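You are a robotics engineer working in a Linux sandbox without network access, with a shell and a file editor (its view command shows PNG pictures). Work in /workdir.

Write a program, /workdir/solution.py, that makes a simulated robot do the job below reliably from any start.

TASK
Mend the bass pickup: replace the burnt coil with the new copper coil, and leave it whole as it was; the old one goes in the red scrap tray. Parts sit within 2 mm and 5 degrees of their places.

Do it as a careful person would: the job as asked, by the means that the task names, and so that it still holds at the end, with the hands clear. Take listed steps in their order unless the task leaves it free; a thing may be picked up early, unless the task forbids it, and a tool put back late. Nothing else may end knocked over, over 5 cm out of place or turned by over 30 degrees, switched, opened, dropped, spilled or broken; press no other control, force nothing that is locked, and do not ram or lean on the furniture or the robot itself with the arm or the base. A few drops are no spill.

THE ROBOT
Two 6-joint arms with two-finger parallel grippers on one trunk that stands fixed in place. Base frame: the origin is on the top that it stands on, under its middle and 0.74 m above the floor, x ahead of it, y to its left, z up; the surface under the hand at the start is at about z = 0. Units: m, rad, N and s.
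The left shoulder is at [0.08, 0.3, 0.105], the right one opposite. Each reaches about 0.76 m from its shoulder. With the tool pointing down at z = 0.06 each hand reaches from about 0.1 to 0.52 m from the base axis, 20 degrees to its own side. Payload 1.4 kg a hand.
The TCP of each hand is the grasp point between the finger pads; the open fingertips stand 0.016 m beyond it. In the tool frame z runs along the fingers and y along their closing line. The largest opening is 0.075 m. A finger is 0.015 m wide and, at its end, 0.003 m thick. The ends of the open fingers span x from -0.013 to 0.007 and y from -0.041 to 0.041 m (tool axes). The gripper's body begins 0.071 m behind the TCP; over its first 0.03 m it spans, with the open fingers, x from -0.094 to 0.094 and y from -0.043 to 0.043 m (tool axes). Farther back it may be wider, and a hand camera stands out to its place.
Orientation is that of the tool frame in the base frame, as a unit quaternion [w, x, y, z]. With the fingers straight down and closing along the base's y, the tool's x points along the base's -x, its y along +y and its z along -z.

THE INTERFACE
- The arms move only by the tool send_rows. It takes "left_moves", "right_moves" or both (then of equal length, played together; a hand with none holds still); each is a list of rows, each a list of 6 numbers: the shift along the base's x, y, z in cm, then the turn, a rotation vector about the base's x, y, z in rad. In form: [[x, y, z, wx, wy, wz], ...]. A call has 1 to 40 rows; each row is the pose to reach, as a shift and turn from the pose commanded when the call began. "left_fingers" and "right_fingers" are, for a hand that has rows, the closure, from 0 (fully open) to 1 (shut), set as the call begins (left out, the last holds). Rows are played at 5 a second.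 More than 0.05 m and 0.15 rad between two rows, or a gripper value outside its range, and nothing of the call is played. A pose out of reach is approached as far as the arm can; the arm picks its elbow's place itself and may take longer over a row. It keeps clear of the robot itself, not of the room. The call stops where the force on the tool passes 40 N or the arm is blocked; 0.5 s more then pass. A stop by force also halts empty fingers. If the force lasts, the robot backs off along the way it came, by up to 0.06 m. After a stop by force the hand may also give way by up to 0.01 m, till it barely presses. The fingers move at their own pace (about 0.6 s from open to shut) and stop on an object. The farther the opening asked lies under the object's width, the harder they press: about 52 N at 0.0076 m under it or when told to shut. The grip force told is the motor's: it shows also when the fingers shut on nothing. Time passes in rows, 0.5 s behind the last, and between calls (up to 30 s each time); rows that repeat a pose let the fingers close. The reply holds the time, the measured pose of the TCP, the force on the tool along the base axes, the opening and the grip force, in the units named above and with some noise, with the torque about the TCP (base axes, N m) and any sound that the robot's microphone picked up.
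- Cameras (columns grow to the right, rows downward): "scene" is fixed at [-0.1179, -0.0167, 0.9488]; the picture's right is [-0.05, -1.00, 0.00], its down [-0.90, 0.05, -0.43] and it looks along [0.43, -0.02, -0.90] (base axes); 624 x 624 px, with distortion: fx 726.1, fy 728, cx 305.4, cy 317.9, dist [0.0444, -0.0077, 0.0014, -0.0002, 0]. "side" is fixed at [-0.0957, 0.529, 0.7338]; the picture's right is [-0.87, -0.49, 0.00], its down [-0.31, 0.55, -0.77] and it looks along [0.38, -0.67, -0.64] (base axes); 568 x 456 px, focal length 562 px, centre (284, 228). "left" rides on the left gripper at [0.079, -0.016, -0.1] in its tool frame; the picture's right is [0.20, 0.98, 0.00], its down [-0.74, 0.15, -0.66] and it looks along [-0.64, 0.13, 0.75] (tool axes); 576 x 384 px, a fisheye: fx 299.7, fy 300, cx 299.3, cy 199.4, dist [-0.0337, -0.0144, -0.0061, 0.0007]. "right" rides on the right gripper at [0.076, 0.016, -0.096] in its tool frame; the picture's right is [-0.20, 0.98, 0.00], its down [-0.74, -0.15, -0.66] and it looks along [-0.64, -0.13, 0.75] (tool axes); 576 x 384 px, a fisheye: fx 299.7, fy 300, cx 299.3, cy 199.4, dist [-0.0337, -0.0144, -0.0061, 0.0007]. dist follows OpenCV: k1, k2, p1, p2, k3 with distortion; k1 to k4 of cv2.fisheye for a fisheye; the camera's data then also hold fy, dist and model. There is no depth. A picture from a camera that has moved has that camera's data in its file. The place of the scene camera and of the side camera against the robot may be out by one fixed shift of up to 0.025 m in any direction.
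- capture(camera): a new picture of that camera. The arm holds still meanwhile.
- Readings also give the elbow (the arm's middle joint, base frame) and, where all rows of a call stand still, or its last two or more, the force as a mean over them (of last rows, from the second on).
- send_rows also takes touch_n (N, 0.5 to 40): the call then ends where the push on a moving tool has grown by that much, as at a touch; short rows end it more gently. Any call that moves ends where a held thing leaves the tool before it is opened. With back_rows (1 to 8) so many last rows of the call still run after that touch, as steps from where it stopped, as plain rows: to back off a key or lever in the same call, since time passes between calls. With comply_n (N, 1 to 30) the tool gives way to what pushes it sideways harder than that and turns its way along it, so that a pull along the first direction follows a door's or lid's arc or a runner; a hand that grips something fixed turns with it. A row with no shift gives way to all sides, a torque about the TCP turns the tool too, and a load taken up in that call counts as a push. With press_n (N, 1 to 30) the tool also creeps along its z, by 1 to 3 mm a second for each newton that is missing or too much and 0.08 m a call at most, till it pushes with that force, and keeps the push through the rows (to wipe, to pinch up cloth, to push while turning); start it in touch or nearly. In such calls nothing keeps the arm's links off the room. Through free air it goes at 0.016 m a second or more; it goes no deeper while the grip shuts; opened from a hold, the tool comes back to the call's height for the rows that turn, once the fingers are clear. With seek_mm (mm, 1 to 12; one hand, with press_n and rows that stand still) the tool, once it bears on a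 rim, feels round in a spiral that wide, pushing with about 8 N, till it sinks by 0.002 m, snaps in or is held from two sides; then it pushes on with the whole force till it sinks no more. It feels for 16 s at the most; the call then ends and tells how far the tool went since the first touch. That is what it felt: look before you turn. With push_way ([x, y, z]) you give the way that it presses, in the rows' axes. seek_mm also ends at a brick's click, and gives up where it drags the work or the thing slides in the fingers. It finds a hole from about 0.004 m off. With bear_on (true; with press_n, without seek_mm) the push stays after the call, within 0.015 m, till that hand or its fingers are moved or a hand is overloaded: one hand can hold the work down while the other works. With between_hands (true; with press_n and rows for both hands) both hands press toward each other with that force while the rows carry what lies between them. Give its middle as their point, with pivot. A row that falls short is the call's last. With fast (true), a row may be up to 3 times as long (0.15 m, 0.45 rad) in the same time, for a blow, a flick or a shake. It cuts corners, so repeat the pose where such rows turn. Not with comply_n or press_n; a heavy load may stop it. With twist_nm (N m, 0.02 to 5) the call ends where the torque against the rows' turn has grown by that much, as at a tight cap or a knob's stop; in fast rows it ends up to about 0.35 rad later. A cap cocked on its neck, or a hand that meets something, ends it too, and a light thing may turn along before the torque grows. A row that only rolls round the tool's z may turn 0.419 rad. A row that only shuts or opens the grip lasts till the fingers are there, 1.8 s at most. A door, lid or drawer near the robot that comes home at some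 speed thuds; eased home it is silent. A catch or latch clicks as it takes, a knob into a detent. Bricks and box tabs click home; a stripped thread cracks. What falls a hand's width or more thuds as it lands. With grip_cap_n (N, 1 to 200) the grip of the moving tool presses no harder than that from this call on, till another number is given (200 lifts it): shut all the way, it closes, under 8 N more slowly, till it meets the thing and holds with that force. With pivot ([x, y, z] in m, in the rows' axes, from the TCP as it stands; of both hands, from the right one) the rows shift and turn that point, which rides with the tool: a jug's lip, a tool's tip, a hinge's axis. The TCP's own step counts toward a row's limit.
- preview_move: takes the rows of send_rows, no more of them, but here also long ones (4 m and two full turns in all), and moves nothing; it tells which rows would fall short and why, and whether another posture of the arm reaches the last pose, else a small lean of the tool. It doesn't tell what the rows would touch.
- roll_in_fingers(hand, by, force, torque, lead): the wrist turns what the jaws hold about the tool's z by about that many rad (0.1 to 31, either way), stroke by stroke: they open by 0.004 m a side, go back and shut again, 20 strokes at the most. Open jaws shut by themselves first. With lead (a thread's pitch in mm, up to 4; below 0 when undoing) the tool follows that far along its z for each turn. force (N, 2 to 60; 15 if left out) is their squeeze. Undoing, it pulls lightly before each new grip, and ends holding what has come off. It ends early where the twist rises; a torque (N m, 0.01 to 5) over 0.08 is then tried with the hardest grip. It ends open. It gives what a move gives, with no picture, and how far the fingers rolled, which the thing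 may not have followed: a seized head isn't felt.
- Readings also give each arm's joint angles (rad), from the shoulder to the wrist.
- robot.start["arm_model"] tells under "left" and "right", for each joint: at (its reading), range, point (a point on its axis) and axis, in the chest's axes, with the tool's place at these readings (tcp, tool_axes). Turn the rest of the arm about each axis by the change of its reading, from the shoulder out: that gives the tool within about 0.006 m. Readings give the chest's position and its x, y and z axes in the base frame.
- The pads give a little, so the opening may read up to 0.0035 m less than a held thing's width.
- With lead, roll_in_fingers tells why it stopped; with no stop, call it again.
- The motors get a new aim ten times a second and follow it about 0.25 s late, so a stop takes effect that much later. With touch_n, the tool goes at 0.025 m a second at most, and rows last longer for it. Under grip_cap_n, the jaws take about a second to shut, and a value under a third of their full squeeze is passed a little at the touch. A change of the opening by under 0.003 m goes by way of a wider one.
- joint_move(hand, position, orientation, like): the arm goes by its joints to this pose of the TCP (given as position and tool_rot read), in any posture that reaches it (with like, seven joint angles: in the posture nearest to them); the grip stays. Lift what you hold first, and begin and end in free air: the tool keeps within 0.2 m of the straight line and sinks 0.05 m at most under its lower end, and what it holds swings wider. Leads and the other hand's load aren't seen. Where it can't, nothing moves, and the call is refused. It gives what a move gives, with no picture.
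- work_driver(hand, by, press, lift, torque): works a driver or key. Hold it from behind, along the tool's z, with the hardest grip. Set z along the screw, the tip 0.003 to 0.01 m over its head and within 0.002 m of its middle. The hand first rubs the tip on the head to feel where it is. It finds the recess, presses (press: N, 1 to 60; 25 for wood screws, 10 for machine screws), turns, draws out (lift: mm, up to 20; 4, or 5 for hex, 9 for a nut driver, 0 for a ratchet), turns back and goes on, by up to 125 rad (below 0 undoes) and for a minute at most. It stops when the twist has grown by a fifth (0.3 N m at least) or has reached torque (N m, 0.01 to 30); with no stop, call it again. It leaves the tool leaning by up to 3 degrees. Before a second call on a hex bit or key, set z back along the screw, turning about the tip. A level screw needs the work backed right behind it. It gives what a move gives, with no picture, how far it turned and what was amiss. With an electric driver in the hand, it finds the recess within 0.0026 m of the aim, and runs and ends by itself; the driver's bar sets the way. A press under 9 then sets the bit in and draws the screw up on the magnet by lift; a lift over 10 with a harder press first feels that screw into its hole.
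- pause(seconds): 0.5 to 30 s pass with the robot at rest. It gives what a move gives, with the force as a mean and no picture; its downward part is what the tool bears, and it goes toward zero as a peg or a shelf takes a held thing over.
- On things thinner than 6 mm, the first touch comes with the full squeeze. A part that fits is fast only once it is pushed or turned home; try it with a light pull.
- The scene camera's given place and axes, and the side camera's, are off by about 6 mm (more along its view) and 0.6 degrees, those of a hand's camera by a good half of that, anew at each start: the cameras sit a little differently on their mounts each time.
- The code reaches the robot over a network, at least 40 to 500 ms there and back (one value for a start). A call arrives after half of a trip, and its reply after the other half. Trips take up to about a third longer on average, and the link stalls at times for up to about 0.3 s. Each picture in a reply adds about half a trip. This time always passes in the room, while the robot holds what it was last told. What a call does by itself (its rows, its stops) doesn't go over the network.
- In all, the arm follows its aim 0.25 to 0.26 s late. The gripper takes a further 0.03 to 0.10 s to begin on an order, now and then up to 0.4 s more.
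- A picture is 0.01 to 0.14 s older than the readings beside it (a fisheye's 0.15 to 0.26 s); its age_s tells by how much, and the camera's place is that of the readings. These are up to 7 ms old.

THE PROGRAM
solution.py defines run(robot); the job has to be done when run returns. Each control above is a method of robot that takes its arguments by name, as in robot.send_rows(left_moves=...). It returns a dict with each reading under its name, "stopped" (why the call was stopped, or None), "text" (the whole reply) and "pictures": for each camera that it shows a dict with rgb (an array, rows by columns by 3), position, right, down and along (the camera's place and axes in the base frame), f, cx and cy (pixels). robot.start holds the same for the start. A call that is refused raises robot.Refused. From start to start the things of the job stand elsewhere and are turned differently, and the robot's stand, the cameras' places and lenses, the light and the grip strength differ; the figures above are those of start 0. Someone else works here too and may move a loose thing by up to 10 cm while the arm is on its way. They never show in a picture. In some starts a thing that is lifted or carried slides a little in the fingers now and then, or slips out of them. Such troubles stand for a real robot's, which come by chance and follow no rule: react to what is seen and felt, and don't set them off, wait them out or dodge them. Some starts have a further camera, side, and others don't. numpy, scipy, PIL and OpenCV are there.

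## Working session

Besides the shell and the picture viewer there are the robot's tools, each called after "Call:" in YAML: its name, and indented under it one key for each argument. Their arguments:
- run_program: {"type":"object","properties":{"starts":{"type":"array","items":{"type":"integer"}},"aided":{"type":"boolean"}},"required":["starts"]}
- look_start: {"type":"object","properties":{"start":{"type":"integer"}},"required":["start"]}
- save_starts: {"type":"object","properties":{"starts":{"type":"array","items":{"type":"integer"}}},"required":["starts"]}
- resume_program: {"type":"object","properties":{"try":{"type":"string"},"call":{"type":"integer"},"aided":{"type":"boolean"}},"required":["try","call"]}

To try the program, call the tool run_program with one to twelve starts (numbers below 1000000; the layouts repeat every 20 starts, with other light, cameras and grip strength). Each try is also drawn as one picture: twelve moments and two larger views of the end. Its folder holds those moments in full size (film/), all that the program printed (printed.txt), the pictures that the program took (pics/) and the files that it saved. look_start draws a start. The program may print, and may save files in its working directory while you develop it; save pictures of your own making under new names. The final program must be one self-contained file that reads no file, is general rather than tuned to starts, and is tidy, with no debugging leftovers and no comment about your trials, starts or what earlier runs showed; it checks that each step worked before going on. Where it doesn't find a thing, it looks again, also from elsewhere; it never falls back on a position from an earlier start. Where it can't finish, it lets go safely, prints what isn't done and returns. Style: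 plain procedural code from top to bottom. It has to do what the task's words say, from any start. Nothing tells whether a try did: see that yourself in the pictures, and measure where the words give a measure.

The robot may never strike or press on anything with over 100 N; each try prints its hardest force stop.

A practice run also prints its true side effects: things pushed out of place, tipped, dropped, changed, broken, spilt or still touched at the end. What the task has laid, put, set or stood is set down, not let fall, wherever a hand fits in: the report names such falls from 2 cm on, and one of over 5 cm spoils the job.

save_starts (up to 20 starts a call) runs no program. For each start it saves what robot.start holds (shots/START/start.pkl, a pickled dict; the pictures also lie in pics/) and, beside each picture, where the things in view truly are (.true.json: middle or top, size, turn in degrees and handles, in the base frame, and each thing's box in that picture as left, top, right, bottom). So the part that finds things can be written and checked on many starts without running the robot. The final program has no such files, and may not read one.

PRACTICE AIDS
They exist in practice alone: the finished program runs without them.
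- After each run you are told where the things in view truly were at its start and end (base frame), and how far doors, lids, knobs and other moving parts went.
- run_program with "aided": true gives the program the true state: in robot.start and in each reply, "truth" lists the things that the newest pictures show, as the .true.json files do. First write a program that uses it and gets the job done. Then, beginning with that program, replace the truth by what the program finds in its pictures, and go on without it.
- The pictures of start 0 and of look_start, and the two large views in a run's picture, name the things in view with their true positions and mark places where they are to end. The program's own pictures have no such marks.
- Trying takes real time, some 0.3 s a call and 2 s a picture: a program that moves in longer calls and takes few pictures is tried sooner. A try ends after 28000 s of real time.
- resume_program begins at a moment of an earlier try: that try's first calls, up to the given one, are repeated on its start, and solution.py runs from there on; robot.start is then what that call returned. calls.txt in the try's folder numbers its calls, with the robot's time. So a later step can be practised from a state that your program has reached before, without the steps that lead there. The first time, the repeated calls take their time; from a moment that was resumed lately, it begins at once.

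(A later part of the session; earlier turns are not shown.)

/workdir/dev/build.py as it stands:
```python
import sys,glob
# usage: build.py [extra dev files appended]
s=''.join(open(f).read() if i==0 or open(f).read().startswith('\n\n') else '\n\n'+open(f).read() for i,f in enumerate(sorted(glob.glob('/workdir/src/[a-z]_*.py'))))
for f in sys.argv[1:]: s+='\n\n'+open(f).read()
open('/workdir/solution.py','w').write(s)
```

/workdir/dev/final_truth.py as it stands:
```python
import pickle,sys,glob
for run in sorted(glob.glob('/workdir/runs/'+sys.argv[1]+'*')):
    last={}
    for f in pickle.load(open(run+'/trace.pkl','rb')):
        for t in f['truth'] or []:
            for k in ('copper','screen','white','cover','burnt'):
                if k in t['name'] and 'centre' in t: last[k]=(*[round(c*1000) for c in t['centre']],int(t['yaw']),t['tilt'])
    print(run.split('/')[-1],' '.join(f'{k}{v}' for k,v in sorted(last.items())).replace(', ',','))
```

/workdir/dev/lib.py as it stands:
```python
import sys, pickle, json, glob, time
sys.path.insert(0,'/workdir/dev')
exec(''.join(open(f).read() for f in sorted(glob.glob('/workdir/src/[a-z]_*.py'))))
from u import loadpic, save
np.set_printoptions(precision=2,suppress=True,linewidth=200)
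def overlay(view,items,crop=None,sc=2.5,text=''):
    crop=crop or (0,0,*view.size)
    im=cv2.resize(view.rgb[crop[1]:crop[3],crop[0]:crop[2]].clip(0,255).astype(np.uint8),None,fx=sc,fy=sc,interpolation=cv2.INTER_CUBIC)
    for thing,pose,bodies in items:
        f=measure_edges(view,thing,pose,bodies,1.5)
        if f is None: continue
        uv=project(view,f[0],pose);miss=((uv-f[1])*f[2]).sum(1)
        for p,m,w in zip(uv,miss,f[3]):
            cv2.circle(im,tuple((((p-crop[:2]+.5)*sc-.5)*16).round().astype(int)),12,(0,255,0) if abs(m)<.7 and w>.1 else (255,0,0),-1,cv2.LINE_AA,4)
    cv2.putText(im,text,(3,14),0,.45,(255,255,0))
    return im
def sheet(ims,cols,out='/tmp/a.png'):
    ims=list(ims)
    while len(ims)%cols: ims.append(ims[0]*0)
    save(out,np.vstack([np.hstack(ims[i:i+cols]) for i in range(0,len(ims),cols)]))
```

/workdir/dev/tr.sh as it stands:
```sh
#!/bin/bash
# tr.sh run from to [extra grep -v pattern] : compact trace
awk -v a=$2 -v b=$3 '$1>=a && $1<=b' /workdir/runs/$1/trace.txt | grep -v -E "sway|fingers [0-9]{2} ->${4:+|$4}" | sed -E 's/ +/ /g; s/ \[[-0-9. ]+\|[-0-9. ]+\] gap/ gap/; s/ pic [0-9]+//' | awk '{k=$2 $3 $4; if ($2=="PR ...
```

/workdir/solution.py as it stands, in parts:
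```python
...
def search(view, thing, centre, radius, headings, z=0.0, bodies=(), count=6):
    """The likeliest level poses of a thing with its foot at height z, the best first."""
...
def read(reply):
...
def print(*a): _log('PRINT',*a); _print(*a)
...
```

```bash
cd /workdir && python3 dev/final_truth.py 043; python3 dev/seated.py 043 | grep -v '^   0' | cut -c1-200; grep -c circle_at runs/043*/trace.txt; grep -h "< press_home False\|< slide_down False\|BLOCKED\|nudge" runs/043*/trace.txt
```

```text
043_start152 burnt(333,-275,10,180,0) copper(319,-115,31,-90,0) cover(319,-115,39,-90,0) screen(319,-115,40,-90,0) white(319,-115,44,-90,180)
043_start153 burnt(282,-275,10,-180,0) copper(269,-115,30,-90,0) cover(269,-115,39,-90,0) screen(269,-115,40,-90,0) white(269,-115,44,-90,0)
043_start154 burnt(281,-277,10,180,0) copper(269,-115,31,-90,0) cover(269,-115,39,-90,0) screen(269,-115,40,-90,0) white(269,-115,44,-90,0)
043_start155 burnt(282,-274,10,179,0) copper(269,-115,30,-90,0) cover(269,-115,39,-90,0) screen(269,-115,40,-90,0) white(269,-115,44,-90,0)
043_start156 burnt(332,-326,10,180,0) copper(319,-165,31,-90,0) cover(319,-165,39,-90,0) screen(319,-165,40,-90,0) white(319,-165,44,-90,0)
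043_start157 burnt(281,-275,10,-180,0) copper(269,-115,31,-90,0) cover(269,-115,39,-90,0) screen(269,-115,40,-90,0) white(269,-115,44,-90,0)
043_start158 burnt(282,-275,10,-180,0) copper(269,-115,30,-90,0) cover(269,-115,39,-90,0) screen(269,-115,40,-90,0) white(269,-115,44,-90,0)
043_start159 burnt(331,-273,10,-180,0) copper(319,-115,31,-90,0) cover(319,-115,39,-90,0) screen(319,-115,40,-90,0) white(319,-115,44,-90,0)
043_start160 burnt(281,-275,10,-180,0) copper(269,-115,31,-90,0) cover(269,-115,39,-90,0) screen(269,-115,40,-90,0) white(269,-115,44,-90,0)
043_start161 burnt(337,41,10,180,0) copper(269,-115,31,-90,0) cover(269,-115,39,-90,0) screen(269,-115,40,-90,0) white(269,-115,44,-90,0)
043_start162 burnt(332,-376,10,180,0) copper(319,-215,30,-90,0) cover(319,-215,39,-90,0) screen(319,-215,40,-90,0) white(319,-215,44,-90,0)
043_start168 burnt(331,-376,10,179,0) copper(319,-215,30,-90,0) cover(319,-215,39,-90,0) screen(319,-215,40,-91,0) white(319,-215,44,-90,0)
== copper coil 13 held mean [-0.28  0.3  24.46  0.29  0.49  0.08] sd [0.86 0.4  1.04 0.23 1.11 0.34] free mean [-0.18  0.3  24.42 -0.1   0.48  0.12] sd [0.45 0.41 0.91 0.1  0.43 0.28]
   foot z (array([0.025]), array([13]))
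== steel screen 12 held mean [-5.100e-01  2.100e-01  3.516e+01  1.600e-01  3.300e-01  2.000e-02] sd [0.29 0.3  0.21 0.28 0.21 0.19] free mean [-0.32  0.3  35.3   0.08  0.32 -0.08] sd [0.27 0.26 0.18 0
   foot z (array([0.036]), array([12]))
== white coil 12 held mean [ 0.22  0.34 37.42  0.28 -0.19 -0.09] sd [0.34 0.29 0.41 0.18 0.39 0.21] free mean [ 2.000e-01  4.000e-01  3.718e+01  2.000e-02 -4.300e-01 -1.000e-01] sd [0.3  0.18 0.15 0.0
   foot z (array([0.037]), array([12]))
== cover 12 held mean [-3.600e-01  2.200e-01  2.465e+01  1.200e-01  2.000e-02  5.000e-02] sd [0.07 0.11 0.09 0.21 0.09 0.09] free mean [-1.800e-01  1.600e-01  2.482e+01 -8.000e-02  1.000e-02  8.000e-0
   foot z (array([0.025]), array([12]))
0.025 held z [24.5 24.5 24.6 24.6 24.6 24.6 24.6 24.7 24.8 24.8 24.8 24.8]
0.025 free z [24.6 24.7 24.8 24.8 24.8 24.8 24.8 24.8 24.9 24.9 24.9 25. ]
  xy mean [-0.18  0.16] [0.12 0.07]
0.027 held z []
0.027 free z []
  xy mean nan nan
runs/043_start152/trace.txt:0
runs/043_start153/trace.txt:0
runs/043_start154/trace.txt:0
runs/043_start155/trace.txt:0
runs/043_start156/trace.txt:0
runs/043_start157/trace.txt:0
runs/043_start158/trace.txt:0
runs/043_start159/trace.txt:3
runs/043_start160/trace.txt:0
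runs/043_start161/trace.txt:0
runs/043_start162/trace.txt:0
runs/043_start168/trace.txt:0
numpy/_core/fromnumeric.py:3860: RuntimeWarning: Mean of empty slice.
  return _methods._mean(a, axis=axis, dtype=dtype,
numpy/_core/_methods.py:144: RuntimeWarning: invalid value encountered in scalar divide
  ret = ret.dtype.type(ret / rcount)
numpy/_core/_methods.py:222: RuntimeWarning: Degrees of freedom <= 0 for slice
  ret = _var(a, axis=axis, dtype=dtype, out=out, ddof=ddof,
numpy/_core/_methods.py:180: RuntimeWarning: invalid value encountered in divide
  arrmean = um.true_divide(arrmean, div, out=arrmean,
numpy/_core/_methods.py:214: RuntimeWarning: invalid value encountered in scalar divide
  ret = ret.dtype.type(ret / rcount)
```

View /workdir/runs/043_start155/film.png

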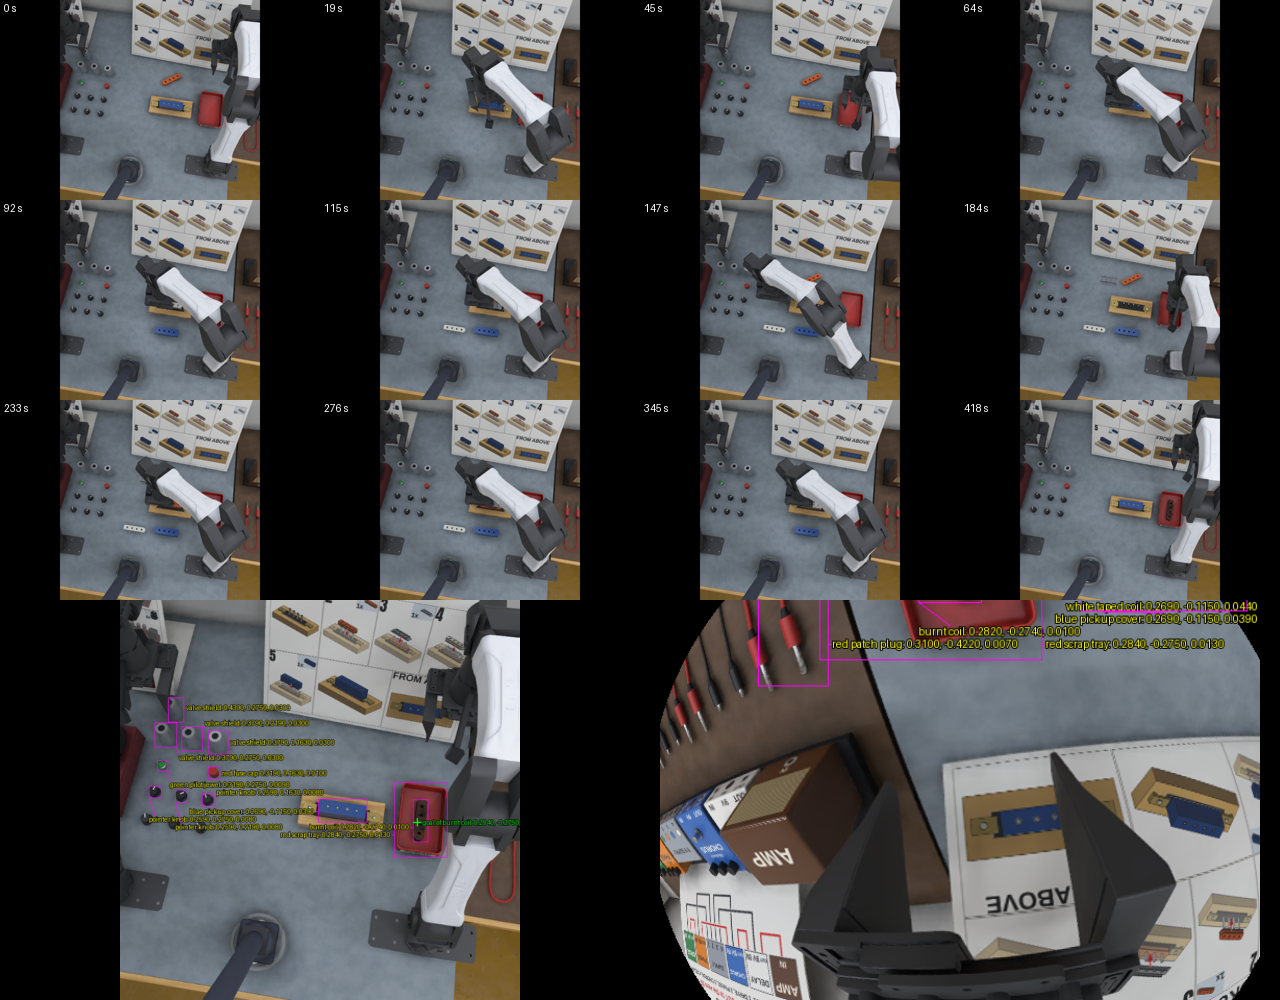

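```bash
cd /workdir && grep -n "not in the fingers" runs/043_start152/trace.txt; n=$(grep "not in the fingers" runs/043_start152/trace.txt | awk '{print $1}'); W=170 dev/tr.sh 043_start152 $((n-8)) $((n+16))
```

```text
241:159   PRINT The white coil is not in the fingers.
151 see white coil (179.0 9.7 1.8 h-89.9 t0.5) 98/81/100 true [193, 7, 7] -90.0 0
152 move (179.0 9.7 36.8 h-89.9 t0.0) gap 37.4 t 290
153 move (179.0 9.7 25.8 h-89.9 t0.0) gap 37.4 t 291
156 fingers 0 -> 17.4
157 move (179.0 9.7 63.1 h-89.9 t0.0) gap 17.4 t 303
158 see white coil (179.2 8.1 38.5 h-89.9 t0.0) grip[0.45 -0.00 -23.62 | -0.1 0.2 -0.0] true [192, 6, 43] -90.0 0
158 > fit view
159 STOPPED stopped in row 15 (right hand): the held thing left the tool; the commanded pose is now the measured one
159 PRINT The white coil is not in the fingers.
159 move (306.7 -114.3 81.7 h-90.4 t0.3) gap 0.5 t 307
160 > locate white coil
161 see holder (307.1 -115.1 -0.0 h-90.5 t0.1) 98/100 
161 see white coil None 41/40/3 true [245, -98, 7] -88.0 180
161 see white coil None 27/29/19 true [245, -98, 7] -88.0 180
161 see white coil* None 23/34 true [245, -98, 7] -88.0 180
162 move (306.1 -140.1 95.0 h-90.5 t0.0) gap 38.5 t 311
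163 see holder (306.8 -115.0 0.2 h-90.4 t0.2) 98/100 
163 see white coil None 55/51/1 true [245, -98, 7] -88.0 180
163 see white coil None 33/32/22 true [245, -98, 7] -88.0 180
163 see white coil* None 35/7 true [245, -98, 7] -88.0 180
163 see white coil (233.6 -97.6 0.5 h-88.3 t0.0) 82/97/100 62/61/83 62/62/82 true [245, -98, 7] -88.0 180
163 see white coil* (233.4 -92.6 2.3 h91.7 t1.0) 63/85 47/82 51/71 true [245, -98, 7] -88.0 180
163 > take white coil
165 move (234.4 -122.6 95.0 h-88.3 t0.0) gap 38.5 t 316
166 see white coil (233.8 -95.9 0.4 h-88.3 t0.1) 97/80/100 true [245, -98, 7] -88.0 180
166 see cover (392.4 -119.7 -0.0 h-89.8 t0.2) 87/100 true [405, -121, 14] -89.0 0
166 > choose_grip white coil
167 < choose_grip (array([[ 0.03, 1. , 0. , 233.83]
168 move (233.8 -95.9 49.4 h-88.3 t0.0) gap 38.5 t 320
169 see white coil (232.4 -95.9 0.1 h-88.2 t0.1) 98/83/100 true [245, -98, 7] -88.0 180
170 move (232.4 -95.9 35.1 h-88.2 t0.0) gap 38.5 t 321
171 move (232.4 -95.9 24.1 h-88.2 t0.0) gap 38.5 t 323
172 fingers 0 -> 17.4
173 move (232.4 -95.9 58.6 h-88.2 t0.0) gap 17.4 t 328
174 see white coil (232.0 -96.6 37.4 h-88.2 t0.2) grip[-0.22 -0.06 -20.35 | -0.1 0.2 -0.0] true [245, -98, 43] -88.0 180
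174 > fit view
175 move (306.8 -115.4 77.5 h-90.4 t0.2) gap 17.4 t 331
175 > line_up 55.0
```

```bash
cd /workdir && python3 dev/final_truth.py 0 2>/dev/null | grep -E '^0(18|22|26|27|32|33|40|43)' | grep -E ',1[0-9][0-9]\)( |$)' | cut -c1-170; python3 dev/final_truth.py 0 2>/dev/null | grep -cE '^0(18|22|26|27|32|33|40|43)'; for r in 018 022 026 027 032 033 040 043; do python3 dev/final_truth.py $r | grep -E '(copper|white|screen|cover)\([-0-9]+,[-0-9]+,[-0-9]+,[-0-9]+,[1-9][0-9]+\)'; done | cut -c1-170;  grep -h "not in the fingers" runs/0{18,22,26,27,32,33,40,43}_*/printed.txt | sort | uniq -c
```

```text
0
032_start105 burnt(281,-275,10,180,0) copper(145,3,6,-90,180) cover(371,-127,14,-90,0) screen(349,-23,4,-90,0) white(166,-107,7,-90,0)
033_start130 burnt(283,-275,10,180,0) copper(269,-115,31,-91,0) cover(370,-134,14,-90,0) screen(222,-105,11,-90,90) white(187,-122,7,-88,0)
043_start152 burnt(333,-275,10,180,0) copper(319,-115,31,-90,0) cover(319,-115,39,-90,0) screen(319,-115,40,-90,0) white(319,-115,44,-90,180)
      1 The burnt coil is not in the fingers.
      5 The copper coil is not in the fingers.
      4 The steel screen is not in the fingers.
      7 The white coil is not in the fingers.
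```

```bash
cd /workdir && ls runs/043_start152/pics | grep -E '^(151|169|158|174|148|166)' ; python3 - <<'EOF'
import cv2,glob,numpy as np
ims=[]
for n in (151,169,158,174):
    f=glob.glob(f'/workdir/runs/043_start152/pics/{n:03d}_right.png')[0]
    im=cv2.imread(f); ims.append(cv2.resize(im[20:300,220:400],None,fx=2.6,fy=2.6,interpolation=cv2.INTER_CUBIC))
cv2.imwrite('/tmp/a.png',np.hstack(ims))
EOF
```

```text
Traceback (most recent call last):
  File "<stdin>", line 4, in <module>
IndexError: list index out of range
```

View /tmp/a.png

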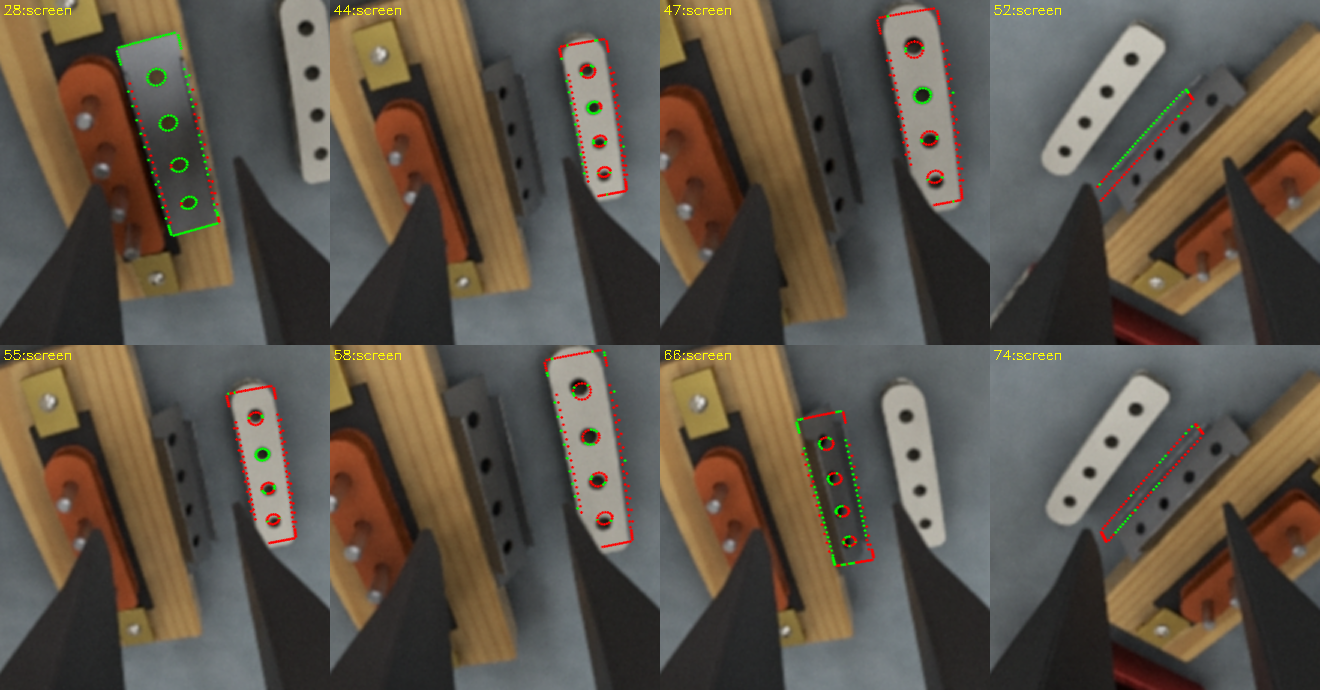

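```bash
cd /workdir && ls runs/043_start152/pics | head -5; ls runs/043_start152/pics | wc -l; cat dev/show.py | head -20; RAW=1 python3 dev/show.py 043_start152 4 2.6 220,20,400,300 151 169 158 174
```

```text
000_left.json
000_left.png
000_right.json
000_right.png
000_scene.json
144
# show.py run out cols scale crop(x0,y0,x1,y1) pic[:thing] ...   overlays the logged fits (refit=1 refits with current models)
import sys,os
exec(open('/workdir/dev/lib.py').read())
def load(run):
    return pickle.load(open(f'{run}/trace.pkl','rb'))
def picpath(run,n):
    caps=[int(l.split()[0]) for l in open(run+'/calls.txt') if 'capture' in l]
    pics=sorted(p for p in glob.glob(run+'/pics/*.png') if '/000_' not in p)
    if len(pics)<len(caps):
        own=sorted({f['pic'][0] for f in load(run)});shift=caps[-len(pics)]-own[0];caps=[c-shift for c in caps[-len(pics):]]
    return pics[caps.index(n)]
def viewof(run,f):
    c=loadpic(picpath(run,f['pic'][0]));v=new_view(c,f['place']);v.hidden=f['hidden'];return v
TH={t.name:t for t in PARTS+[HOLDER,TRAY]}
if __name__=='__main__':
    run=glob.glob(f'/workdir/runs/{sys.argv[1]}')[0];F=load(run);ims=[];crop=tuple(map(int,sys.argv[4].split(',')))
    for a in sys.argv[5:]:
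        n,_,th=a.partition(':');fs={f['thing']:f for f in F if f['pic'][0]==int(n) and th in f['thing']}
        if not fs: fs={None:[f for f in F if f['pic'][0]==int(n)][0]}
        v=viewof(run,list(fs.values())[0])
```

View /tmp/a.png

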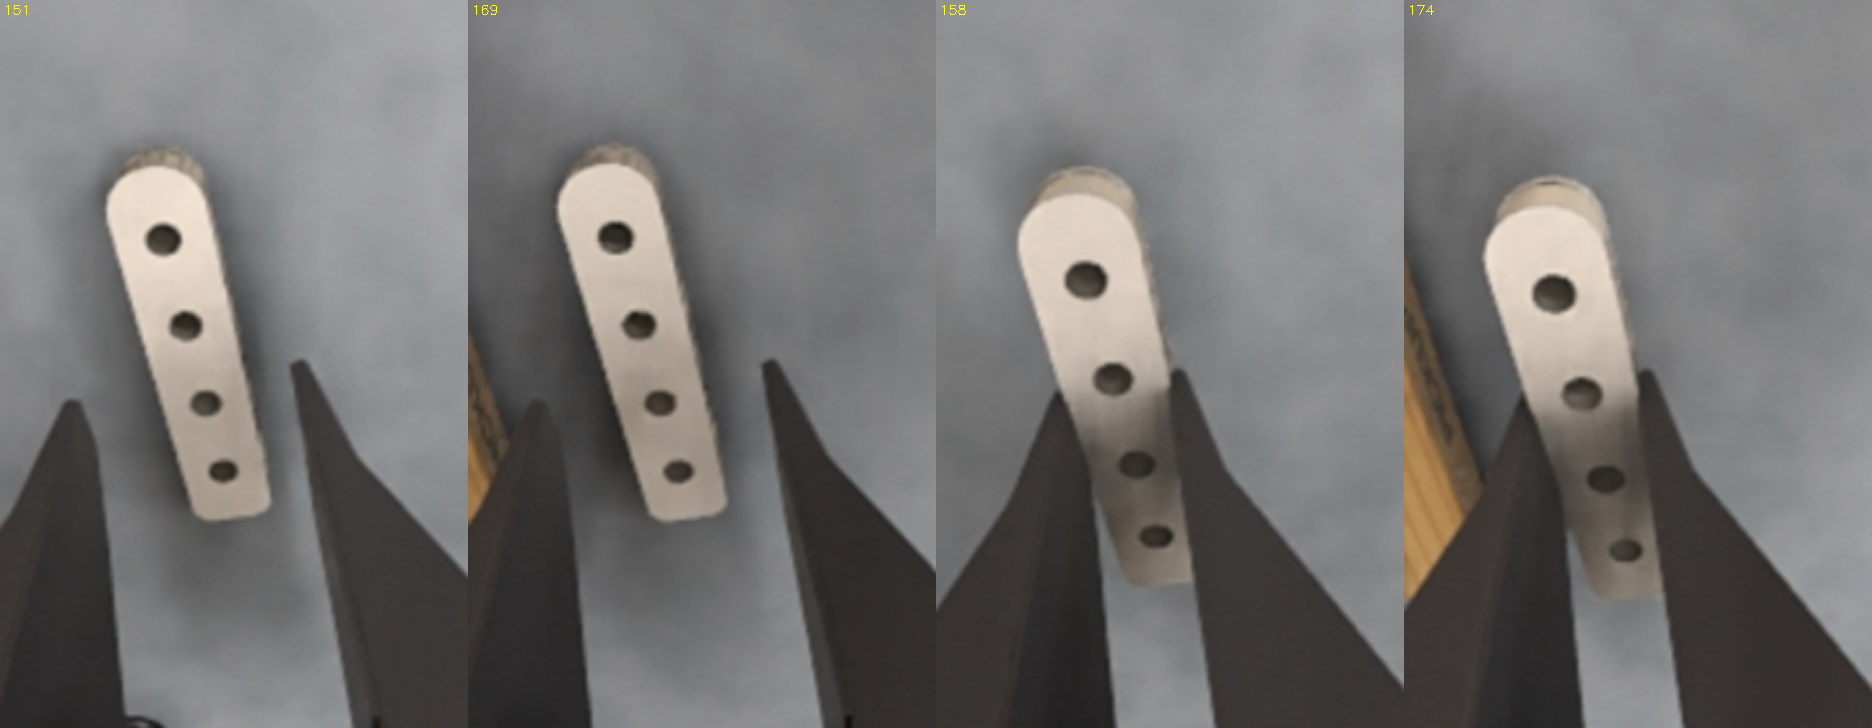

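```bash
cd /workdir && python3 dev/build.py && cp -r src /tmp/src_043 && wc -l solution.py && python3 - <<'EOF'
import ast,re,collections
s=open('solution.py').read(); t=ast.parse(s)
uses=collections.Counter(n.id for n in ast.walk(t) if isinstance(n,ast.Name) and isinstance(n.ctx,ast.Load))
top=[]
for n in t.body:
    if isinstance(n,ast.FunctionDef): top.append(n.name)
    if isinstance(n,ast.Assign): top+=[x.id for tg in n.targets for x in ast.walk(tg) if isinstance(x,ast.Name)]
    if isinstance(n,(ast.Import,ast.ImportFrom)): top+=[a.asname or a.name for a in n.names]
print('unused top:',[n for n in top if not uses[n]])
for f in ast.walk(t):
    if isinstance(f,ast.FunctionDef):
        st={n.id for n in ast.walk(f) if isinstance(n,ast.Name) and isinstance(n.ctx,ast.Store)}|{a.arg for a in f.args.args}
        ld={n.id for n in ast.walk(f) if isinstance(n,ast.Name) and isinstance(n.ctx,ast.Load)}
        u=st-ld-{'_'}
        if u: print(f.name,u)
print('max line',max(map(len,s.split('\n'))))
print([l for l in s.split('\n') if re.search(r'truth|open\(|pickle|trial|debug|start \d|TODO',l)])
print([l.strip() for l in s.split('\n') if '#' in l])
print([l.strip() for l in s.split('\n') if 'print(' in l])
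EOF
```

```text
1515 solution.py
unused top: []
scrap {'view'}
max line 132
[]
['# ---------------------------------------------------------------- poses', 'OVER = frame(turn=(np.pi, 0, 0))        # a level frame -> the tool pointing down, and back', '# ---------------------------------------------------------------- shapes', '# An outline is a table of points on level edges, with the columns: place (3), outward', "# direction (3), height of the wall under the edge, whether the wall's foot counts where the", '# wall is seen (a silhouette), and the step in colour from outside to inside (3, 0 if unknown).', 'SEAT = 25.0                             # top of the base plate', 'RIM = 10.2                              # from the middle of the screen to either of its rims', 'BLOCK = (84.55, 34.75, 20.9)            # half length, half width, height', 'PINCHED = dict(SCREEN.attitudes[0], width=1.3, pinched=True)        # the screen as it is gripped by one rim', '# Corners of a finger as the hand camera sees it: tool x, y beyond half the opening, tool z.', '# ---------------------------------------------------------------- pictures', '# ---------------------------------------------------------------- the arm', '# Friction makes each joint stop short of its command by its "play", so commands lead by that much.', 'JOINTS = [0, 1, 3, 4, 5, 6]             # the readings list one more joint, which never turns', '# ---------------------------------------------------------------- what is where', "# Each thing's pose is where it was last seen or laid. stack lists the parts on the pins.", '# ---------------------------------------------------------------- handling the parts', 'if part.pinched:                # the opening does not tell a thin rim from nothing']
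['print(f"The {part.name} is not in the fingers.")', 'print("The pickup is mended and the burnt coil is in the scrap tray.")', 'print(f"Stopped: {reason}. Not done: {\', \'.join(step[3] for step in steps)}.")', 'print(f"The hand could not be moved clear: {reason}.")']
```

```bash
cd /workdir && grep -l Traceback runs/0{18,22,26,27,31,32,33,40,43}_*/trace.txt; md5sum solution.py
```

```text
0e98601c05569d082c9b6fbaa17d48eb  solution.py
```

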